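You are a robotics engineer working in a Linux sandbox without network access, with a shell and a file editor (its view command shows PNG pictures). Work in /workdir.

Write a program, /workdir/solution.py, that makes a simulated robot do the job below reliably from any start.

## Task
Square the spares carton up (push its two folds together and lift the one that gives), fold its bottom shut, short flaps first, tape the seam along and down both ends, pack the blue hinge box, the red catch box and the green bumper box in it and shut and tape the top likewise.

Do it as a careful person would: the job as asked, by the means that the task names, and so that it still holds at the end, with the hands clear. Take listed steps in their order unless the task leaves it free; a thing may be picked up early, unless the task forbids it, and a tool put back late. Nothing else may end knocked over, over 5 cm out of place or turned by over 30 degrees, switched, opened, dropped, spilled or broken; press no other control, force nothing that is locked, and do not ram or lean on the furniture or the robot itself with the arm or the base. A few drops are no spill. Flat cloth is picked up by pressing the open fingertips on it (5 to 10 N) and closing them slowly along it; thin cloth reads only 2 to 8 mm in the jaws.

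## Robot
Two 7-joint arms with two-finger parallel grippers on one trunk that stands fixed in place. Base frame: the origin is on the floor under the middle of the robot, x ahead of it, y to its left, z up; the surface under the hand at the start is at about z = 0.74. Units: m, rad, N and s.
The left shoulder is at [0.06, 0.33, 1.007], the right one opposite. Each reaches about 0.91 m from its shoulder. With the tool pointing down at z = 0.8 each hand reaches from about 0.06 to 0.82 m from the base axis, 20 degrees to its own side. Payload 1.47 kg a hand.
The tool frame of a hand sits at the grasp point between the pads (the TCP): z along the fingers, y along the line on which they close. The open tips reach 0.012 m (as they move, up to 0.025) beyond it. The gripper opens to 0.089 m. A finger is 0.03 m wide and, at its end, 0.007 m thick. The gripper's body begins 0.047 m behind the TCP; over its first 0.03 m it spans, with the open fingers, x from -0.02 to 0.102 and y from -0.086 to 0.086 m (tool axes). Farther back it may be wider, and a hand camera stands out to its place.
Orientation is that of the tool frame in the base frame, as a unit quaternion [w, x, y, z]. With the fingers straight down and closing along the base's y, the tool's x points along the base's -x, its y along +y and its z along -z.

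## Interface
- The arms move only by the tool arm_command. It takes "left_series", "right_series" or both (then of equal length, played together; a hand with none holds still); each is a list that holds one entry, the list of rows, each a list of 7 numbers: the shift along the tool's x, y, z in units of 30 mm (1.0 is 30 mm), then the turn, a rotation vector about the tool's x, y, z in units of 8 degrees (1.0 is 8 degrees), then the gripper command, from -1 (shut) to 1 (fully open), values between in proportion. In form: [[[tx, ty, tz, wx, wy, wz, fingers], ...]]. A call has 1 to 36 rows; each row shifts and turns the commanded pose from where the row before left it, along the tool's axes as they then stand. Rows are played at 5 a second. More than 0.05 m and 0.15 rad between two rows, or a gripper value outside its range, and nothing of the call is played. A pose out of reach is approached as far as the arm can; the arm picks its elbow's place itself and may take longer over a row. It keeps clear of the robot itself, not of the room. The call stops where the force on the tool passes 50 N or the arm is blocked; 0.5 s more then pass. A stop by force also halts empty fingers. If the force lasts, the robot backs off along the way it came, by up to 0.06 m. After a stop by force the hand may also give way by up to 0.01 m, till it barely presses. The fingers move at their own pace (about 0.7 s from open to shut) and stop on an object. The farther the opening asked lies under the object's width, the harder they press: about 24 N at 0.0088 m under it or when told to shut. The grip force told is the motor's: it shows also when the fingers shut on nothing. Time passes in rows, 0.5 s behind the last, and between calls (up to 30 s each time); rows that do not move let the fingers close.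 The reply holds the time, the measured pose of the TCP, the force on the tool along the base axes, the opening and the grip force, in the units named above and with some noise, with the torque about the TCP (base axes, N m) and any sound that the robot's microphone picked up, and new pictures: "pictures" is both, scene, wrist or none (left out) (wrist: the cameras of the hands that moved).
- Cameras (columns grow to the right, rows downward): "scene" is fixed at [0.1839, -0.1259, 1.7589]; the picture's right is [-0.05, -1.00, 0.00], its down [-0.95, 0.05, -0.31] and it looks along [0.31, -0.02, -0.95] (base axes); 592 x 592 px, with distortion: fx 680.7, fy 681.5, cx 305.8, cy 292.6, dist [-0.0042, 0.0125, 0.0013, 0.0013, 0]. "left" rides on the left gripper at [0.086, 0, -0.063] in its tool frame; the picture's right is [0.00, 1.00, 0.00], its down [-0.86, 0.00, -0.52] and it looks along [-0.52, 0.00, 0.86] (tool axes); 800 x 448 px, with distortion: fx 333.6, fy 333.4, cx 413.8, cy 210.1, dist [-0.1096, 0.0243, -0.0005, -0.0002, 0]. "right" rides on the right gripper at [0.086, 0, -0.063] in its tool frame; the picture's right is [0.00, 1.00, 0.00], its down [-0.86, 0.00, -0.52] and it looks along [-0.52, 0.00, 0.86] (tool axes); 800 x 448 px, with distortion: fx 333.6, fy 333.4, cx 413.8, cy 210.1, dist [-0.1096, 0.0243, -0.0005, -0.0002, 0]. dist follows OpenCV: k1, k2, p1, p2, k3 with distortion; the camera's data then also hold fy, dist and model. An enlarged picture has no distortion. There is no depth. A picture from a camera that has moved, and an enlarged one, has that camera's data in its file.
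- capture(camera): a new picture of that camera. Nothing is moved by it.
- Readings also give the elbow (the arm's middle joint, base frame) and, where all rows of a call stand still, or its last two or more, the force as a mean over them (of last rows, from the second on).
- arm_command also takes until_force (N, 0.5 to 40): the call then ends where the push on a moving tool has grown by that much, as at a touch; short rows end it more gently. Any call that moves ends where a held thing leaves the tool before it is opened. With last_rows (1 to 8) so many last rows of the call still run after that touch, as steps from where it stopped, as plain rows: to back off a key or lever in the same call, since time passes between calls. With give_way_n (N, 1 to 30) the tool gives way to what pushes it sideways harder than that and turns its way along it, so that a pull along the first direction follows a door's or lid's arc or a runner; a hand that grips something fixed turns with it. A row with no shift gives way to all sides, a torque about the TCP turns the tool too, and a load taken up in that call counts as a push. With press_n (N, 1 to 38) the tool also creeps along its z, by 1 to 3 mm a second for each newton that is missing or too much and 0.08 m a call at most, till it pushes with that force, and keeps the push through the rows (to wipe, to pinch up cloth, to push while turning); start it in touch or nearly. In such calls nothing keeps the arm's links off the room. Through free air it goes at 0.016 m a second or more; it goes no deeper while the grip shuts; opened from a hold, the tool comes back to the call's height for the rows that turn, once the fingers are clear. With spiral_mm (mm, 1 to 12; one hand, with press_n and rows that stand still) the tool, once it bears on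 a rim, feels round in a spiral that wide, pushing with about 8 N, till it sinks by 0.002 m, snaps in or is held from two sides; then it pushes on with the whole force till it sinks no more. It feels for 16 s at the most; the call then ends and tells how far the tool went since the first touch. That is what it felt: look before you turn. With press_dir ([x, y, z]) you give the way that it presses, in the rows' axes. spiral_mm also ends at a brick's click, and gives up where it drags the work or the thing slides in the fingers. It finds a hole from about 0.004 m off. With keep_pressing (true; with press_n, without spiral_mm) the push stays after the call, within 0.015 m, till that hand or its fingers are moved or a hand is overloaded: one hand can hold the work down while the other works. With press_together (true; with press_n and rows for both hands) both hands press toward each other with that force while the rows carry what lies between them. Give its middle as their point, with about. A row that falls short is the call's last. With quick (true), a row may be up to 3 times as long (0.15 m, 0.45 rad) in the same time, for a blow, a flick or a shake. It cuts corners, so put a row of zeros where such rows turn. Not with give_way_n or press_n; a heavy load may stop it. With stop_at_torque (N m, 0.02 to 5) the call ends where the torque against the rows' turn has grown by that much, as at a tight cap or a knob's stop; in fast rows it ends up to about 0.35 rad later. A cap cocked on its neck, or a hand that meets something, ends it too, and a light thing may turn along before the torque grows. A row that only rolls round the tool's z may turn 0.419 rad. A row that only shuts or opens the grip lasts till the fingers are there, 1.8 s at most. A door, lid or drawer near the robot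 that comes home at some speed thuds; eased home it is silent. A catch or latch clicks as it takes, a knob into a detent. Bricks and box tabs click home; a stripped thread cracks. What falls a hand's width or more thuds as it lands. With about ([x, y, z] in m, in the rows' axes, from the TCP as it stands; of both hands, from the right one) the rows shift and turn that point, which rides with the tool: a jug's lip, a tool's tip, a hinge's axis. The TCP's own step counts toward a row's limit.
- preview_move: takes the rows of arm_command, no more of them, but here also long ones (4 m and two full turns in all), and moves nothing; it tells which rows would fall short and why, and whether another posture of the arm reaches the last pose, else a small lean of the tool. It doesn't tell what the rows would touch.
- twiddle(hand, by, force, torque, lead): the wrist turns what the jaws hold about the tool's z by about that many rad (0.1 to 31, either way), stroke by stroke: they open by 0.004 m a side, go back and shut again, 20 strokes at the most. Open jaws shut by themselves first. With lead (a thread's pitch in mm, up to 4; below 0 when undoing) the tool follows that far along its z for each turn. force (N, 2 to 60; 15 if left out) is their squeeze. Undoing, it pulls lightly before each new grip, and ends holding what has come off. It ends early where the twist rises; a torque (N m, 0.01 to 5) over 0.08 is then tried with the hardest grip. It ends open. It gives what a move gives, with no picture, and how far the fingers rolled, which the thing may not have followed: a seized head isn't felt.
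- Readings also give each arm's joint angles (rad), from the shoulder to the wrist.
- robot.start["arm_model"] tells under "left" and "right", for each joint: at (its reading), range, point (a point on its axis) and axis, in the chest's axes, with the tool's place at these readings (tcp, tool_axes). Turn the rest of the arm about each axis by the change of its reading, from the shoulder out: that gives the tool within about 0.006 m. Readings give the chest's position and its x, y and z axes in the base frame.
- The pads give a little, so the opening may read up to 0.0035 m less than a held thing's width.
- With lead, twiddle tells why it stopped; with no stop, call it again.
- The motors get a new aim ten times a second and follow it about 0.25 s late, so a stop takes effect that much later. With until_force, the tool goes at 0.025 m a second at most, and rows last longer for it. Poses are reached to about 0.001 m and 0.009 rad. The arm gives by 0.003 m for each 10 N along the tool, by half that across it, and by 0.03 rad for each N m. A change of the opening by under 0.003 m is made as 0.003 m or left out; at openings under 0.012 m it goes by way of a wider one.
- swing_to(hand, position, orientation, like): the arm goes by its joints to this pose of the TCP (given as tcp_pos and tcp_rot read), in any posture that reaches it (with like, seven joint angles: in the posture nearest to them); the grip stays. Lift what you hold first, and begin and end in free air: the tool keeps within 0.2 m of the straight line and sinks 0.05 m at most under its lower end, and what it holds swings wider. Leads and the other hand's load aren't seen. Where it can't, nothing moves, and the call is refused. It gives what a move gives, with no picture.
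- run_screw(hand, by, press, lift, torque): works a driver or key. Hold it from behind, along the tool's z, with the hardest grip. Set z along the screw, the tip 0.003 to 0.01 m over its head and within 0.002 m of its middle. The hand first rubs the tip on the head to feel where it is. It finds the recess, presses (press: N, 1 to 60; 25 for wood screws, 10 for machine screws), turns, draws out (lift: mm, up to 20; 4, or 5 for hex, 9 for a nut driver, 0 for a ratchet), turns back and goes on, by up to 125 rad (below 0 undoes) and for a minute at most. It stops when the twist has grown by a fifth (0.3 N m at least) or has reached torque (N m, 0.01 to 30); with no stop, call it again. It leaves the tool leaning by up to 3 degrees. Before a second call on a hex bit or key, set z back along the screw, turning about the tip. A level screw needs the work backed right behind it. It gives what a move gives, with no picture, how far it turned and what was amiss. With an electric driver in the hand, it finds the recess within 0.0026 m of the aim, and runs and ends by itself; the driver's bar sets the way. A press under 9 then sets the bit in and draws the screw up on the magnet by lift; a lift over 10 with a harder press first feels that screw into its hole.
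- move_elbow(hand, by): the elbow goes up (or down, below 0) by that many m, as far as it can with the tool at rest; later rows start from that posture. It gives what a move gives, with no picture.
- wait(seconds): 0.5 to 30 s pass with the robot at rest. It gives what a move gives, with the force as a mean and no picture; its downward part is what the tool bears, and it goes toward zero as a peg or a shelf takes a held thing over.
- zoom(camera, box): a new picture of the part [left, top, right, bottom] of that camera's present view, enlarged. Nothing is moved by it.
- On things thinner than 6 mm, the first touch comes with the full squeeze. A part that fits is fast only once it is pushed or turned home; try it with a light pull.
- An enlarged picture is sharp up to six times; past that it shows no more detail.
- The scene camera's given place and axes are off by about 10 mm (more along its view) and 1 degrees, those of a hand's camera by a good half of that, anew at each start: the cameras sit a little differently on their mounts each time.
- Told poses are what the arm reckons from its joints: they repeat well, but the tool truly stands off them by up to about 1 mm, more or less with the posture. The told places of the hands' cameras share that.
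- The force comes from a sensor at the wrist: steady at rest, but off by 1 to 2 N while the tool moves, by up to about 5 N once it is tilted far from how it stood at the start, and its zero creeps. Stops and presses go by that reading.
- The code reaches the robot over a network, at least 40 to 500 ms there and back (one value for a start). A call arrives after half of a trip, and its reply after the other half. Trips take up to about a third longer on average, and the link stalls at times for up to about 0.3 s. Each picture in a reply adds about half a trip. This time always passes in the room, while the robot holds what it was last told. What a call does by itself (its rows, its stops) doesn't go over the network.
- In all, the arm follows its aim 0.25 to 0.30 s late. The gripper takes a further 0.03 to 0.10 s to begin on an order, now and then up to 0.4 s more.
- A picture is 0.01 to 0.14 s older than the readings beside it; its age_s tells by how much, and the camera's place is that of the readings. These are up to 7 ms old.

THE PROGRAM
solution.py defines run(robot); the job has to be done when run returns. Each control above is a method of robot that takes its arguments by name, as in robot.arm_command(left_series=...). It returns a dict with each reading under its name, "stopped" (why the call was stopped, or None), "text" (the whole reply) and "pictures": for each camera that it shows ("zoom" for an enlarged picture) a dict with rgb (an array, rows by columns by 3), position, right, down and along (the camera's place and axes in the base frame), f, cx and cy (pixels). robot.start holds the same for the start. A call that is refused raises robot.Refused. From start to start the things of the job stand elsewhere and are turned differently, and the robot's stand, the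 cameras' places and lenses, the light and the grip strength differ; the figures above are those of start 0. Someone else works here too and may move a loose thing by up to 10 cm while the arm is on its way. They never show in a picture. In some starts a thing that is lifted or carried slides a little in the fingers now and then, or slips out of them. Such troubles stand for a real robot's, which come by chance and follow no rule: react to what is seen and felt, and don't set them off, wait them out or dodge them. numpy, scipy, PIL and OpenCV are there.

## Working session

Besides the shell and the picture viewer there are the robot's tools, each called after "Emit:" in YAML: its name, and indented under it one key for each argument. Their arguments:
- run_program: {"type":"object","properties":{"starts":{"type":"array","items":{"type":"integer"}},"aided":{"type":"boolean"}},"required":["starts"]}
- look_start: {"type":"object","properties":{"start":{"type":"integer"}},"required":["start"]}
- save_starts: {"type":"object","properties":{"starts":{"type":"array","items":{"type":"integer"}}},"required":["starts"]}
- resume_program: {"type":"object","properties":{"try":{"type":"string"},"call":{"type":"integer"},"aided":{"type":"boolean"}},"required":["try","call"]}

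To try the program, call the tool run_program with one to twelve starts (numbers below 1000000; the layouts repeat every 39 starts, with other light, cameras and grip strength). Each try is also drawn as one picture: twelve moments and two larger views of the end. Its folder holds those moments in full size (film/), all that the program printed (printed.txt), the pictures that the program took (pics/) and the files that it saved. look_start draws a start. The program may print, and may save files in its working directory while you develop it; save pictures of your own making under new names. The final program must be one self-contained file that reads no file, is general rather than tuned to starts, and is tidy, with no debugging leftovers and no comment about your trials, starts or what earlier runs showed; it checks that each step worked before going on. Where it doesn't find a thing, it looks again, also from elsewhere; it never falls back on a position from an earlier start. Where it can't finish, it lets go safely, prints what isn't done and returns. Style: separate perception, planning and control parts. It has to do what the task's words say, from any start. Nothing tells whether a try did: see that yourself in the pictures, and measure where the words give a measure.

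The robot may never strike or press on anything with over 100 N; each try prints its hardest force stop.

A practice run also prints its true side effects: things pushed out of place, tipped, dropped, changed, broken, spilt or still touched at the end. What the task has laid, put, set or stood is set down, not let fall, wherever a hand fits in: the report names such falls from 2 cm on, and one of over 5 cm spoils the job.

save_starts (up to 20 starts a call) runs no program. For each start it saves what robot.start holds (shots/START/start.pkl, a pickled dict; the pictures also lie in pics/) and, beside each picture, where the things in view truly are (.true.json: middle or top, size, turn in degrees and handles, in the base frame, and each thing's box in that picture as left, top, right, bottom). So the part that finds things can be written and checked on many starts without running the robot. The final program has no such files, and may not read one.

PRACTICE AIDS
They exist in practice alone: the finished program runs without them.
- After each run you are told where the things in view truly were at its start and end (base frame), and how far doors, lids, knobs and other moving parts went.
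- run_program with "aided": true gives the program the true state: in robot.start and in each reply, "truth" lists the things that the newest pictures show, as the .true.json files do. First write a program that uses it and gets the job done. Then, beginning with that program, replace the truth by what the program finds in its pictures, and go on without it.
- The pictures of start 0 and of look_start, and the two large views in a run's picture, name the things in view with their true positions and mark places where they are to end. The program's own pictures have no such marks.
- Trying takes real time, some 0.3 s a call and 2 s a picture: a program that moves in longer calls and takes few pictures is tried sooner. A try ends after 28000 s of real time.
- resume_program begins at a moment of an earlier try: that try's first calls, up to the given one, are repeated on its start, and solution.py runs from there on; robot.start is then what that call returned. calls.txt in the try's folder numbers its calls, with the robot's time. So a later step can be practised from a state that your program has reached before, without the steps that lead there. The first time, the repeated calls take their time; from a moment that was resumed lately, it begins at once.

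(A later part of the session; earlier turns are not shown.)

```bash
cd /workdir; wc prog/*.py; ls runs 2>/dev/null | tail -8; ls
```

```text
   172   1582  12658 prog/dev.py
   309   1400  11219 prog/p0_base.py
   410   2708  21946 prog/p1_perception.py
   453   2991  23358 prog/p2_planning.py
   210   1097  10000 prog/p3_control.py
   608   2986  30730 prog/p4_job.py
  2162  12764 109911 total
056_start29
057_start29
058_start29
059_start29
060_start29
061_start66
062_start29
063_start29
__pycache__
exp
out
pics
prog
prog_ctx4
runs
shots
solution.py
src
start0
tools
```

```bash
cd /workdir; cat prog/p4_job.py
```

```text
# ======================================================================================
# The job: knowing where things are
# ======================================================================================

class Scene:
    """Looks at the things on the table, and remembers where they were seen last."""

    def __init__(self, arms):
        self.arms = arms
        self.cameras = {hand: Camera() for hand in HANDS}
        self.carton = self.gun = None
        self.boxes = dict.fromkeys(BOX_SIZES)  # those that are not packed yet

    @property
    def safe_height(self):
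        """A height at which the hands pass over the carton."""
        if not self.carton or self.carton.corner < rad(15):
            return 0.88
        return {LYING: 0.97, BOTTOM_UP: 1.05, UPRIGHT: 0.99}[self.carton.stance]

    def others(self, colour):
        return [box for box in self.boxes.values() if box.colour != colour]

    def glance(self, *hands):
        """Pictures from where the hands are."""
        return [View(self.arms.picture(hand), self.cameras[hand], self.arms.pose(hand)) for hand in hands]

    def look(self, poses, hands=HANDS):
        self.arms.go_over({hand: poses[hand] for hand in hands}, self.safe_height)
        return self.glance(*hands)

    def search(self, name, find, views=(), hands=HANDS):
        """Finds a small thing in the views, or else by looking over the table from one place after another."""
        found = find(views)
        for ahead in (0.62, 0.74, 0.46):
            if found[1] < SURE:
                found = best_of([found, find(self.look(overviews(ahead), hands))])
        if found[1] < SURE / 2:
            raise Failure(f"the {name} was nowhere to be seen")
        return found[0]

    def survey(self):
        """Finds the flat carton, calibrates the cameras on it, and finds the gun and the boxes."""
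        for hand, pose in overviews(0.62).items():
            self.arms.swing(hand, pose)
        views = self.glance(*HANDS)
        for turn in np.radians([0, 15, -15]):
            middle = spot_flat_carton(views)[0].middle
            views += self.look(looks_at(middle, turn))
            views += self.look(looks_at(middle, turn + rad(35), 0.2, 0.24))
            carton, support = find_flat_carton(views, list(self.cameras.values()))
            if support > SURE + 0.1:
                break
        else:
            raise Failure("the flat carton was nowhere to be seen")
        self.carton = carton
        views = [View(view.picture, view.camera, view.tool) for view in views]  # the fingers' places are known now
        self.gun = self.search("tape gun", find_gun, views)
        self.see_boxes(views)

    def find_box(self, colour, views):
        """Passes over the gun's red parts, and over what is in the carton."""
        circles = [(part.middle[:2], 0.05) for part in self.gun.blocks()]
        return find_box(views, colour, circles + [(self.carton.xy, 0.088)] * (self.carton.stance == UPRIGHT))

    def see_boxes(self, views):
        """Finds the boxes that are not known to be packed, on the table or else in the carton."""
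        for colour in list(self.boxes):
            find = partial(self.find_box, colour)
            if self.carton.stance == UPRIGHT and find(views)[1] < SURE and shows_inside(views, self.carton, colour):
                del self.boxes[colour]
            else:
                self.boxes[colour] = self.search(f"{colour} box", find, views)

    def see_box(self, colour, hand):
        """Looks at a box from where the hand is. Tells whether it lies about where it was thought to."""
        last, views = self.boxes[colour], self.glance(hand)
        box, support = find_box_again(views[0], last)
        if support < CERTAIN:
            box = self.search(f"{colour} box", lambda views: best_of([(box, support), self.find_box(colour, views)]), views)
        self.boxes[colour] = replace(box, heading=last.heading + wrap(box.heading - last.heading, pi))
        return box.is_at(last, 0.02, rad(15))

    def see_gun(self, pose):
        """Looks at the gun with the right hand at `pose`. Tells whether it lies about where it was thought to."""
        last = self.gun
        self.arms.go_over({"right": pose}, self.safe_height)
        self.arms.move({"right": pose})
        self.gun = self.search("tape gun", find_gun, self.glance("right"), ("right",))
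        return self.gun.is_at(last, 0.02, rad(10))

    def see_gun_hold(self):
        """The right hand's pose in the axes of the gun that it holds, or None if the gun does not show."""
        hold, support = find_gun_hold(self.glance("right")[0], GUN_HOLD)
        return hold if support > SURE else None

    def see_carton(self, *guesses, hands=HANDS, views=()):
        """Finds the carton, as it was or like one of the guesses, in the views or else from one place after another."""
        guesses = [*guesses, self.carton]
        self.carton = guesses[0]
        found = find_carton(views, guesses) if views else (None, 0.0)
        for turn, out, up in ((0.0, 0.27, 0.33), (rad(35), 0.27, 0.36), (rad(10), 0.2, 0.42)):
            if found[1] < SURE:
                views = self.look(looks_at(self.carton.middle, turn, out, up), hands)
                found = find_carton(views, guesses)
        if found[1] < SURE:
            raise Failure("the carton could not be made out")
        self.carton = found[0]
        return views

    def see_flaps(self, angles, **options):
        """Finds the standing carton, whose upper flaps should be at these angles in degrees now."""
        return self.see_carton(replace(self.carton, flaps=np.r_[np.radians(angles), self.carton.flaps[4:]]), **options)

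    def see_tape(self):
        """Tells whether the carton's upper end is shut, with tape along the seam and down both ends."""
        views = self.see_flaps([90, 90, 90, 90])
        views += self.look(looks_at(self.carton.middle, rad(55), 0.27, 0.3), ("right",))
        return min(self.carton.flaps[[0, 2]]) > rad(75) and min(find_tape(views, self.carton)) > 0.7


# ======================================================================================
# The job: its steps
# ======================================================================================

class Job:
    """The steps. Each starts from what has been seen, checks what it did, and may be run again after a failure."""

    def __init__(self, robot):
        self.arms = Arms(robot)
        self.scene = Scene(self.arms)
        self.gun_home = None
        self.taken_from = {}  # the pose in which a hand gripped the box that it holds

    @property
    def carton(self):
        return self.scene.carton

    def steps(self):
        return [("finding the things", self.scene.survey),
                ("squaring the carton", self.square_carton),
                ("shutting and taping the bottom", partial(self.seal, BOTTOM_UP)),
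                ("turning the carton over", partial(self.bring_carton, UPRIGHT)),
                ("packing the boxes", self.pack),
                ("shutting and taping the top", partial(self.seal, UPRIGHT)),
                ("taking the hands away", partial(self.step_aside, *HANDS))]

    def persist(self, step, tries=4):
        """Runs a step; after a failure lets go, looks at everything anew and runs it again."""
        for tried in range(1, tries + 1):
            try:
                if tried > 1 and self.scene.gun:
                    self.scene.see_boxes(self.scene.see_carton() + self.scene.look(overviews(0.62)))
                return step()
            except Failure:
                self.let_go()
                if tried == tries:
                    raise

    def let_go(self):
        """Lifts the hands clear, and puts what they hold back where it came from."""
        arms = self.arms
        with suppress(Failure):
            arms.rise(HANDS, 1.0, speed=0.06)
        for hand, pose in self.taken_from.items():
            with suppress(Failure):
                if hand in arms.loads:
                    self.put_box(hand, pose)
        self.taken_from.clear()
        with suppress(Failure):
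            if self.gun_home:
                self.return_gun()

    def go_over(self, goals):
        self.arms.go_over(goals, self.scene.safe_height)

    def step_aside(self, *hands):
        away = {hand: ASIDE[hand] for hand in hands if not self.arms.aim[hand].is_near(ASIDE[hand], 0.05, 1.0)}
        if away:
            self.go_over(away)

    # ---- moving boxes

    def hover(self, hand, pose):
        if not self.arms.aim[hand].is_near(pose, 0.02, 0.2):
            self.step_aside(*(other for other in HANDS if other != hand))
            self.go_over({hand: pose.opened(OPEN)})
            self.arms.move({hand: pose.opened(OPEN)})

    def hover_at_box(self, colour, hand, pose):
        """Takes the hand to `pose` above a box. Tells whether the box still lies there."""
        self.hover(hand, pose)
        if not self.scene.see_box(colour, hand):
            return False
        self.hover(hand, pose)  # it may have had to look from elsewhere
        return True

    def pick_box(self, colour, grasp):
        """Takes the box and lifts it. Tells whether that worked."""
        arms, scene, hand = self.arms, self.scene, grasp.hand
        for least_support in (SURE, 0.0):  # if it lay right after all, the last look was dazzled
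            if not self.hover_at_box(colour, hand, grasp.pose(scene.boxes[colour]).moved(Z * HOVER)):
                break
            box = scene.boxes[colour]
            pose = grasp.pose(box)
            arms.move({hand: pose.moved(Z * (grasp.depth + 0.02))})
            if (not arms.touch({hand: [pose, pose]}, force=5.0)
                    and find_box_again(scene.glance(hand)[0], box)[1] >= least_support
                    and arms.grip(hand, grasp.width(box))):
                self.taken_from[hand] = pose
                arms.attempt({hand: arms.aim[hand].moved(Z * 0.05)}, speed=0.1)
                return hand in arms.loads
            arms.release(hand, pose.gap)
            arms.move({hand: [pose.moved(Z * 0.045), pose.moved(Z * HOVER).opened(OPEN)]})
        return False

    def put_box(self, hand, pose):
        """Sets the box that the hand holds down on the table."""
        self.go_over({hand: pose.opened(None)})
        self.arms.move({hand: pose.moved(Z * 0.045).opened(None)})
        self.arms.set_down(hand, pose, pose.gap)
        self.arms.move({hand: [pose.moved(Z * 0.045), pose.moved(Z * HOVER).opened(OPEN)]})

    def park_box(self, colour):
        """Tries to move a box to a free place beside the work. Tells whether there was a way to try."""
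        box, others = self.scene.boxes[colour], self.scene.others(colour)
        grasp = moving_grasp(box, others, self.arms.models)
        place = grasp and parking(box, grasp, others, self.carton, self.arms.models)
        if place and self.pick_box(colour, grasp):
            self.put_box(grasp.hand, grasp.pose(place))
            self.scene.boxes[colour] = place
            self.scene.see_box(colour, grasp.hand)
        return bool(place)

    def pull_box(self, colour):
        """Draws a box that cannot be gripped where it lies toward the robot, under the fingertips."""
        arms, box = self.arms, self.scene.boxes[colour]
        hand = min(HANDS, key=lambda hand: norm(arms.models[hand].shoulder[:2] - box.xy))
        if self.hover_at_box(colour, hand, pull_path(box, arms.models[hand])[0].moved(Z * 0.06).backed(0.05)):
            start, end = pull_path(self.scene.boxes[colour], arms.models[hand])
            arms.move({hand: [start.moved(Z * 0.03), start.moved(Z * 0.004)]}, speed=0.06)
            arms.push({hand: [(-Z, 6.0)]}, most=0.025)
            arms.move({hand: end.moved(arms.aim[hand].p - start.p)}, speed=0.06)
            arms.move({hand: [end.moved(Z * 0.03), end.moved(Z * 0.06).backed(0.05).opened(OPEN)]})
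            self.scene.see_box(colour, hand)

    def park_boxes(self, is_due):
        """Parks the boxes for which `is_due` holds."""
        for _ in range(10):
            due = sorted(filter(is_due, self.scene.boxes.values()), key=lambda box: box.xy[0])
            if not due:
                return
            far = [box for box in due if not moving_grasp(box, [], self.arms.models)]
            if far or not any(self.park_box(box.colour) for box in due):
                self.pull_box((far or due)[0].colour)
            if self.arms.aim["right"].p[1] > 0:
                self.step_aside("right")
        raise Failure("a box could not be moved out of the way")

    def is_unhandy(self, box):
        return not packing_grasp(box, self.scene.others(box.colour), self.arms.models)

    # ---- squaring

    def square_carton(self):
        for _ in range(8):
            if self.carton.corner > rad(76):
                return
            self.park_boxes(lambda box: in_the_way(box, self.carton))
            flat = self.carton.corner < rad(15)
            if not self.carton.is_at(FOR_SQUARING, 0.025 if flat else 0.045, rad(7 if flat else 10)):
                self.slide_carton(next_slide(self.carton))
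            elif flat:
                self.park_boxes(lambda box: in_the_way(box, self.carton) or self.is_unhandy(box))
                self.lift_fold()
            else:
                self.bend_past_square()
        raise Failure("the carton did not come square")

    def slide_carton(self, goal):
        arms, carton = self.arms, self.carton
        paths = drag_path(carton, goal)
        starts = {hand: path[0] for hand, path in paths.items()}
        self.go_over(starts)
        arms.move(shifted(starts, Z * (0.04 + WIDTH * sin(carton.corner))))
        free = arms.forces()
        arms.approach(shifted(starts, Z * 0.006), force=12.0)
        arms.push({hand: [(-Z, 9.0)] for hand in HANDS}, most=0.03, free=free)
        arms.move({hand: [pose.at_height(arms.aim[hand].p[2]) for pose in path] for hand, path in paths.items()},
                  speed=0.08)
        self.scene.see_carton(replace(goal, corner=carton.corner))

    def lift_fold(self):
        """Pushes the two folds together and lifts the one that gives."""
        arms, carton = self.arms, self.carton
        starts = {"left": at_fold(carton, "left", rad(8), 0.012), "right": at_fold(carton, "right", rad(17), 0.012)}
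        self.go_over(starts)
        arms.move(shifted(starts, Z * 0.045))
        arms.approach(shifted(starts, Z * 0.003))
        free = arms.forces()
        arms.push({hand: [(-Z, 3.0)] for hand in HANDS}, most=0.015)
        resting = dict(arms.aim)
        arms.push({hand: [(-SIDE[hand] * carton.along, 32.0), (-Z, 3.0)] for hand in HANDS}, most=0.06, free=free)
        squeeze = sum((resting[hand].p - arms.aim[hand].p) @ carton.along * SIDE[hand] - 0.012 for hand in HANDS) / 2
        lift = partial(lift_path, carton, parted(arms.aim, carton, squeeze))
        arms.move(lift(squeeze, np.radians([4, 7, 10])), speed=0.012)
        arms.move(lift(squeeze, np.radians([15, 25, 40])), speed=0.03)
< truncated lines 310-323 >
...ckstop(carton, corner), "right": straddle(carton, corner, -0.005)}

        apart = parted(poses(carton.corner), carton, 0.008)
        self.go_over(apart)
        arms.move(shifted(apart, Z * 0.05), speed=0.1)
        arms.approach(apart)
        arms.push({hand: [(-SIDE[hand] * carton.along, 3.0)] for hand in HANDS}, most=0.025)
        seated = sum(arms.aim[hand].p - pose.p for hand, pose in poses(carton.corner).items()) / 2
        carton = replace(carton, xy=carton.xy + seated[:2])
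        self.scene.carton = replace(carton, corner=rad(85))
        arms.move(together([poses(corner) for corner in np.linspace(carton.corner + rad(5), rad(108), 12)]), speed=0.045)
        arms.move({"right": straddle(carton, rad(108), 0.003)}, speed=0.03)
        arms.move({"left": [arms.aim["left"].moved(Z * up - carton.along * out) for out, up in ((0.04, 0.04), (0.11, 0.08))]})
        arms.move({"right": [straddle(carton, corner, 0.003) for corner in np.radians([116, 124, 130, 135])]}, speed=0.04)
        arms.wait(3)
        arms.move({"right": [straddle(carton, corner, 0.0) for corner in np.radians([125, 115, 105, 95])]
                   + [straddle(carton, corner, -0.006).moved(carton.along * 0.005) for corner in np.radians([85, 72])]},
                  speed=0.06)
        self.scene.see_carton()

    # ---- turning

    def bring_carton(self, stance):
        """Stands the carton at the place for taping."""
        for _ in range(6):
            if self.carton.is_at(replace(FOR_TAPING, stance=stance), 0.025, rad(7)):
                return
            self.carry(*next_carry(self.carton, stance))
        raise Failure(f"the carton could not be stood {stance}")

    def carry(self, goal, rolls):
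        """Clamps the carton by its ends and sets it down as `goal`, the hands rolling from one angle to the other."""
        arms, carton = self.arms, self.carton
        touching = clamp(carton.middle, carton.heading, rolls[0])
        self.go_over(parted(touching, carton, 0.06))
        arms.move(shifted(parted(touching, carton, 0.06), Z * 0.03), speed=0.1)
        arms.approach(together([parted(touching, carton, distance) for distance in (0.03, 0.004)]))
        arms.push({hand: [(-SIDE[hand] * carton.along, 11.0)] for hand in HANDS}, most=0.025)
        spread = (arms.aim["right"].p - touching["right"].p) @ carton.along
        arms.attempt(carry_path(carton, goal, rolls, spread), speed=0.1)
        held = {hand: arms.aim[hand] for hand in HANDS}
        lowest = clamp(goal.middle - Z * 0.008, goal.heading, rolls[1], spread)["left"].p[2]
        arms.attempt(shifted(held, Z * (lowest - held["left"].p[2])), speed=0.015, hold=0, until_force=2.5)
        outward = unit(held["right"].p - held["left"].p)
        arms.move({hand: arms.aim[hand].moved(SIDE[hand] * outward * 0.035) for hand in HANDS}, speed=0.05)
        self.scene.see_carton(goal)

    # ---- shutting and taping

    def seal(self, stance):
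        """Folds the upper end shut and tapes it."""
        self.bring_carton(stance)
        if min(self.carton.flaps[[0, 2]]) > rad(75) and self.scene.see_tape():
            return
        for _ in range(3):
            if min(self.carton.flaps[[1, 3]]) < rad(82) and max(self.carton.flaps[[0, 2]]) < rad(20):
                self.fold_short_flaps()
        free = self.fold_long_flaps()
        self.pick_gun()
        self.tape(free)
        self.return_gun()
        if not self.scene.see_tape():
            raise Failure("the tape does not run along the seam and down both ends")

    def fold_short_flaps(self):
        """Bends them far into the carton and holds them there, so that they spring back only to level."""
        arms, carton = self.arms, self.carton
        poses_at = partial(on_short_flaps, carton)
        first = min(carton.flaps[[1, 3]]) - rad(25)
        self.go_over(poses_at(first))
        arms.approach(poses_at(first))
        arms.move(sweep(poses_at, first, rad(149)), speed=0.05)
        arms.wait(15)
        arms.move(sweep(poses_at, rad(149), rad(65)), speed=0.08)
        self.scene.see_flaps(np.degrees(carton.flaps[:4]) * [1, 0, 1, 0] + [0, 85, 0, 85])

    def fold_long_flaps(self):
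        """Folds them down, and leaves the left hand holding its one. Returns what the hands felt when free."""
        arms, carton = self.arms, self.carton
        poses_at = partial(on_long_flaps, carton)
        first = min(carton.flaps[[0, 2]]) - rad(22)
        behind = {hand: pose.backed(0.06) for hand, pose in poses_at(first).items()}
        self.go_over(behind)
        arms.move(behind)
        arms.approach(poses_at(first))
        free = arms.forces()
        if arms.touch(sweep(poses_at, first, max(first, rad(60))), force=13.0):
            arms.move(together([poses_at(first), behind]), speed=0.05)
            raise Failure("the long flaps jammed")
        arms.move(sweep(poses_at, max(first, rad(60)), rad(93)), speed=0.04)
        arms.push({"right": [(-Z, 12.0)]}, most=0.02, free=free)
        nearer = sweep(partial(poses_at, radius=0.026), rad(25), rad(90))  # leaves the seam free for the gun
        arms.move({"left": sweep(poses_at, rad(90), rad(35))["left"] + nearer["left"]}, speed=0.06)
        arms.push({"left": [(-Z, 16.0)]}, most=0.03, free=free)
        arms.move({"right": sweep(poses_at, rad(90), rad(40))["right"]}, speed=0.08)
        self.hold_flap(free)
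        self.scene.see_flaps([90, 90, 55, 90], hands=("right",))
        if self.carton.flaps[0] < rad(75):
            raise Failure("the left hand does not hold its flap down")
        return free

    def hold_flap(self, free):
        self.arms.push({"left": [(-Z, 20.0), (self.carton.across, 0.0)]}, most=0.03, free=free)

    def pick_gun(self):
        arms = self.arms
        for _ in range(4):
            if not self.scene.see_gun(above_gun(self.scene.gun)):
                continue
            gun = self.scene.gun
            pose = gun.place.then(GUN_HOLD).opened(GUN_GAP)
            arms.move({"right": pose.moved(Z * 0.05)})
            if not arms.touch({"right": [pose, pose]}, force=5.0) and arms.grip("right", GUN_HANDLE_WIDTH):
                hold = self.scene.see_gun_hold()
                if hold and hold.is_near(GUN_HOLD, 0.008, rad(6)):
                    self.gun_home = self.gun_home or gun
                    arms.move({"right": arms.aim["right"].moved(Z * 0.10)}, speed=0.08)
                    return
            arms.release("right", GUN_GAP)
            arms.move({"right": pose.moved(Z * 0.10)})
        raise Failure("the tape gun could not be gripped")

    def return_gun(self):
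        """Lays the gun where it came from, and makes sure that it lies there."""
        arms, scene, home = self.arms, self.scene, self.gun_home
        if "right" in arms.loads:
            if arms.aim["right"].p[2] > home.place.p[2] + 0.13:
                arms.travel({"right": carrying_pose(self.carton)})
            pose = home.place.then(scene.see_gun_hold() or GUN_HOLD)
            arms.travel({"right": pose.moved(Z * 0.10)})
            arms.move({"right": pose.moved(Z * 0.02)}, speed=0.08)
            arms.set_down("right", pose, GUN_GAP)
            arms.move({"right": arms.aim["right"].moved(Z * 0.08)})
        elif self.carton.xy[1] < FOR_TURNING.xy[1] - 0.05:  # it has fallen: the hand needs room beside it
            scene.see_carton()
            self.carry(replace(FOR_TURNING, stance=self.carton.stance, flaps=self.carton.flaps), np.radians([15, 15]))
        scene.gun = home
        for _ in range(10):
            if not scene.see_gun(gun_overview(scene.gun)):
                continue
            if scene.gun.is_at(home, 0.03, rad(15)):
                self.gun_home = None
                return
            self.lead_gun(next(filter(arms.models["right"].follows, rescue_paths(scene.gun, home)), None))
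        raise Failure("the tape gun could not be put back")

    def lead_gun(self, path):
        """Grips the handle of the fallen gun at the start of the path, and lets go of it at its end."""
        if not path:
            raise Failure("the tape gun lies out of reach")
        arms, start = self.arms, path[0].opened(GUN_GAP)
        self.go_over({"right": start})
        arms.touch({"right": [start, start]}, force=5.0)
        if arms.aim["right"].is_near(start, 0.01, 0.1) and arms.grip("right", GUN_HANDLE_WIDTH):
            arms.attempt({"right": path}, speed=0.08, spin=0.5)
        arms.release("right", GUN_GAP)
        arms.attempt({"right": arms.aim["right"].backed(0.04)}, speed=0.08)

    def tape(self, free):
        """Tapes the seam with the gun in the right hand, then takes both hands off the carton."""
        arms = self.arms
        arms.travel({"right": carrying_pose(self.carton)})
        hold = self.scene.see_gun_hold()
        if not hold or not hold.is_near(GUN_HOLD, 0.02, rad(12)):
            raise Failure("the tape gun has slipped in the fingers")
        self.hold_flap(free)
        try:
            self.lay_tape(hold)
        finally:
            arms.rise(("right",), carrying_pose(self.carton).p[2], speed=0.06)
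            arms.travel({"right": carrying_pose(self.carton)})
            arms.move({"left": arms.aim["left"].moved(Z * 0.04)}, speed=0.05)

    def lay_tape(self, hold):
        """Rolls up the far end, along the seam and down the near end, and cuts the tape there."""
        arms, carton = self.arms, self.carton
        end = LENGTH / 2 + CARD + ROLLER_RADIUS

        def go(*stations, speed):
            """Takes the roller through stations: along the seam, up from it, and the gun's tilt in degrees."""
            arms.move({"right": [taping_pose(carton, hold, along, up, rad(tilt)) for along, up, tilt in stations]},
                      speed=speed, spin=0.4)

        def press(way, force, free=None):
            """Presses the roller on the carton, and tells how far it had to go."""
            before = arms.aim["right"].p
            arms.push({"right": [(way, force)]}, most=0.035, free=free, give=0.0009)
            return (arms.aim["right"].p - before) @ way

        go((-end - 0.015, 0.07, 20), speed=0.15)
        go((-end - 0.015, 0.0, 8), (-end - 0.012, -0.03, 2), (-end - 0.005, -0.044, 0), speed=0.08)
        wall = -end - 0.005 + press(carton.along, 5.0)
        felt = (arms.pose("right").then(hold.inverse()).apply(GUN_ROLLER) - carton.top) @ carton.along
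        go((wall, -0.005, 6), speed=0.03)
        carton = replace(carton, xy=carton.xy + carton.along[:2] * np.clip(felt + end - 0.002, -0.008, 0.008))
        go((-end - 0.006, 0.0, 8), (-end - 0.006, 0.065, 20), (-0.089, 0.065, 20), speed=0.08)
        free = arms.forces()
        go((-0.089, 0.014, 20), speed=0.04)  # the roller brings the right-hand flap down
        top = 0.014 - press(-Z, 10.0, free)
        go((-0.05, top, 27), (0.0, top, 38), speed=0.035)
        top -= press(-Z, 7.5, free)  # the gun gives more as it tilts
        go((0.05, top, 50), speed=0.035)
        top -= press(-Z, 6.0, free)
        go((0.094, top - 0.001, 58), speed=0.035)
        go((0.105, 0.018, 58), (end + 0.01, 0.012, 58), (end + 0.012, -0.008, 58), speed=0.05)
        wall = end + 0.012 - press(-carton.along, 6.0)
        go((wall, -0.043, 58), speed=0.03)
        go((end + 0.01, -0.042, 58), (end + 0.02, -0.04, 30), speed=0.05)  # tilted so, the blade meets the wall
        press(-carton.along, 4.0)
        go((end + 0.045, -0.02, 30), (end + 0.045, 0.07, 20), speed=0.08)

    # ---- packing

    def pack(self):
        for _ in range(12):
            if not self.scene.boxes:
                return
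            self.bring_carton(UPRIGHT)
            if max(self.carton.flaps[[0, 2]]) > rad(-30):
                self.splay_long_flaps()
                continue
            # A box that lies on its side goes last, into the middle, where the short flaps pass over it.
            colour = min(self.scene.boxes, key=lambda colour: self.scene.boxes[colour].size[2] > 0.039)
            self.park_boxes(lambda box: box.colour == colour and self.is_unhandy(box))
            self.step_aside("right")
            if len(self.scene.boxes) == 1:
                self.spread_boxes()
            self.pack_box(colour)
        raise Failure(f"these boxes are not in the carton: {', '.join(self.scene.boxes)}")

    def splay_long_flaps(self):
        """Bends them outward, to make room for the hand."""
        arms, carton = self.arms, self.carton
        poses_at = partial(inside_long_flaps, carton)
        first = max(carton.flaps[[0, 2]]) + rad(20)
        self.go_over(poses_at(first))
        arms.approach(poses_at(first))
        arms.move(sweep(poses_at, first, rad(-92)), speed=0.05)
        arms.wait(5)
        arms.move(sweep(poses_at, rad(-92), rad(-20)), speed=0.08)
        self.scene.see_flaps([-48, 0, -48, 0])

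    def spread_boxes(self):
        """Pushes the first two boxes to the carton's ends."""
        arms, pose = self.arms, spreading_pose(self.carton)
        self.go_over({"left": pose})
        arms.move({"left": pose.moved(Z * 0.11)}, speed=0.06)
        arms.approach({"left": pose}, force=4.0)
        arms.move({"left": [pose.opened(gap) for gap in (0.03, 0.045, 0.058, 0.068, 0.068)]})
        arms.release("left", 0.055)
        arms.move({"left": arms.aim["left"].moved(Z * 0.2)})

    def pack_box(self, colour):
        arms, scene = self.arms, self.scene
        grasp = packing_grasp(scene.boxes[colour], scene.others(colour), arms.models)
        if not self.pick_box(colour, grasp):
            return
        box = scene.boxes[colour]
        above, pose = packing_path(self.carton, grasp, box, SLOTS[-len(scene.boxes)])
        self.go_over({"left": above})
        arms.move({"left": above})
        if not arms.touch({"left": pose.moved(Z * 0.01)}, force=5.0):
            arms.touch({"left": pose.moved(-Z * 0.012)}, force=2.5, speed=0.015)
        if arms.aim["left"].p[2] > pose.p[2] + 0.02:
            arms.move({"left": above}, speed=0.06)
            raise Failure(f"the {colour} box did not go down to the carton's floor")
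        arms.release("left", box.size[1] + 0.006)
        arms.move({"left": [arms.aim["left"].backed(0.03), above]}, speed=0.06)
        flaps = self.carton.flaps
        views = scene.see_carton(views=scene.glance("left"))
        scene.carton = replace(self.carton, flaps=flaps)  # their angles do not show well from straight above
        if not shows_inside(views, self.carton, colour):
            raise Failure(f"the {colour} box is not seen in the carton")
        del scene.boxes[colour]


def run(robot):
    job = Job(robot)
    steps = job.steps()
    for i, (name, step) in enumerate(steps):
        try:
            job.persist(step)
        except Failure as failure:
            print(f"Stopped while {name}: {failure}. Not done: {', '.join(name for name, _ in steps[i:])}.")
            return
    print("The carton is packed, and taped at the bottom and the top.")
```

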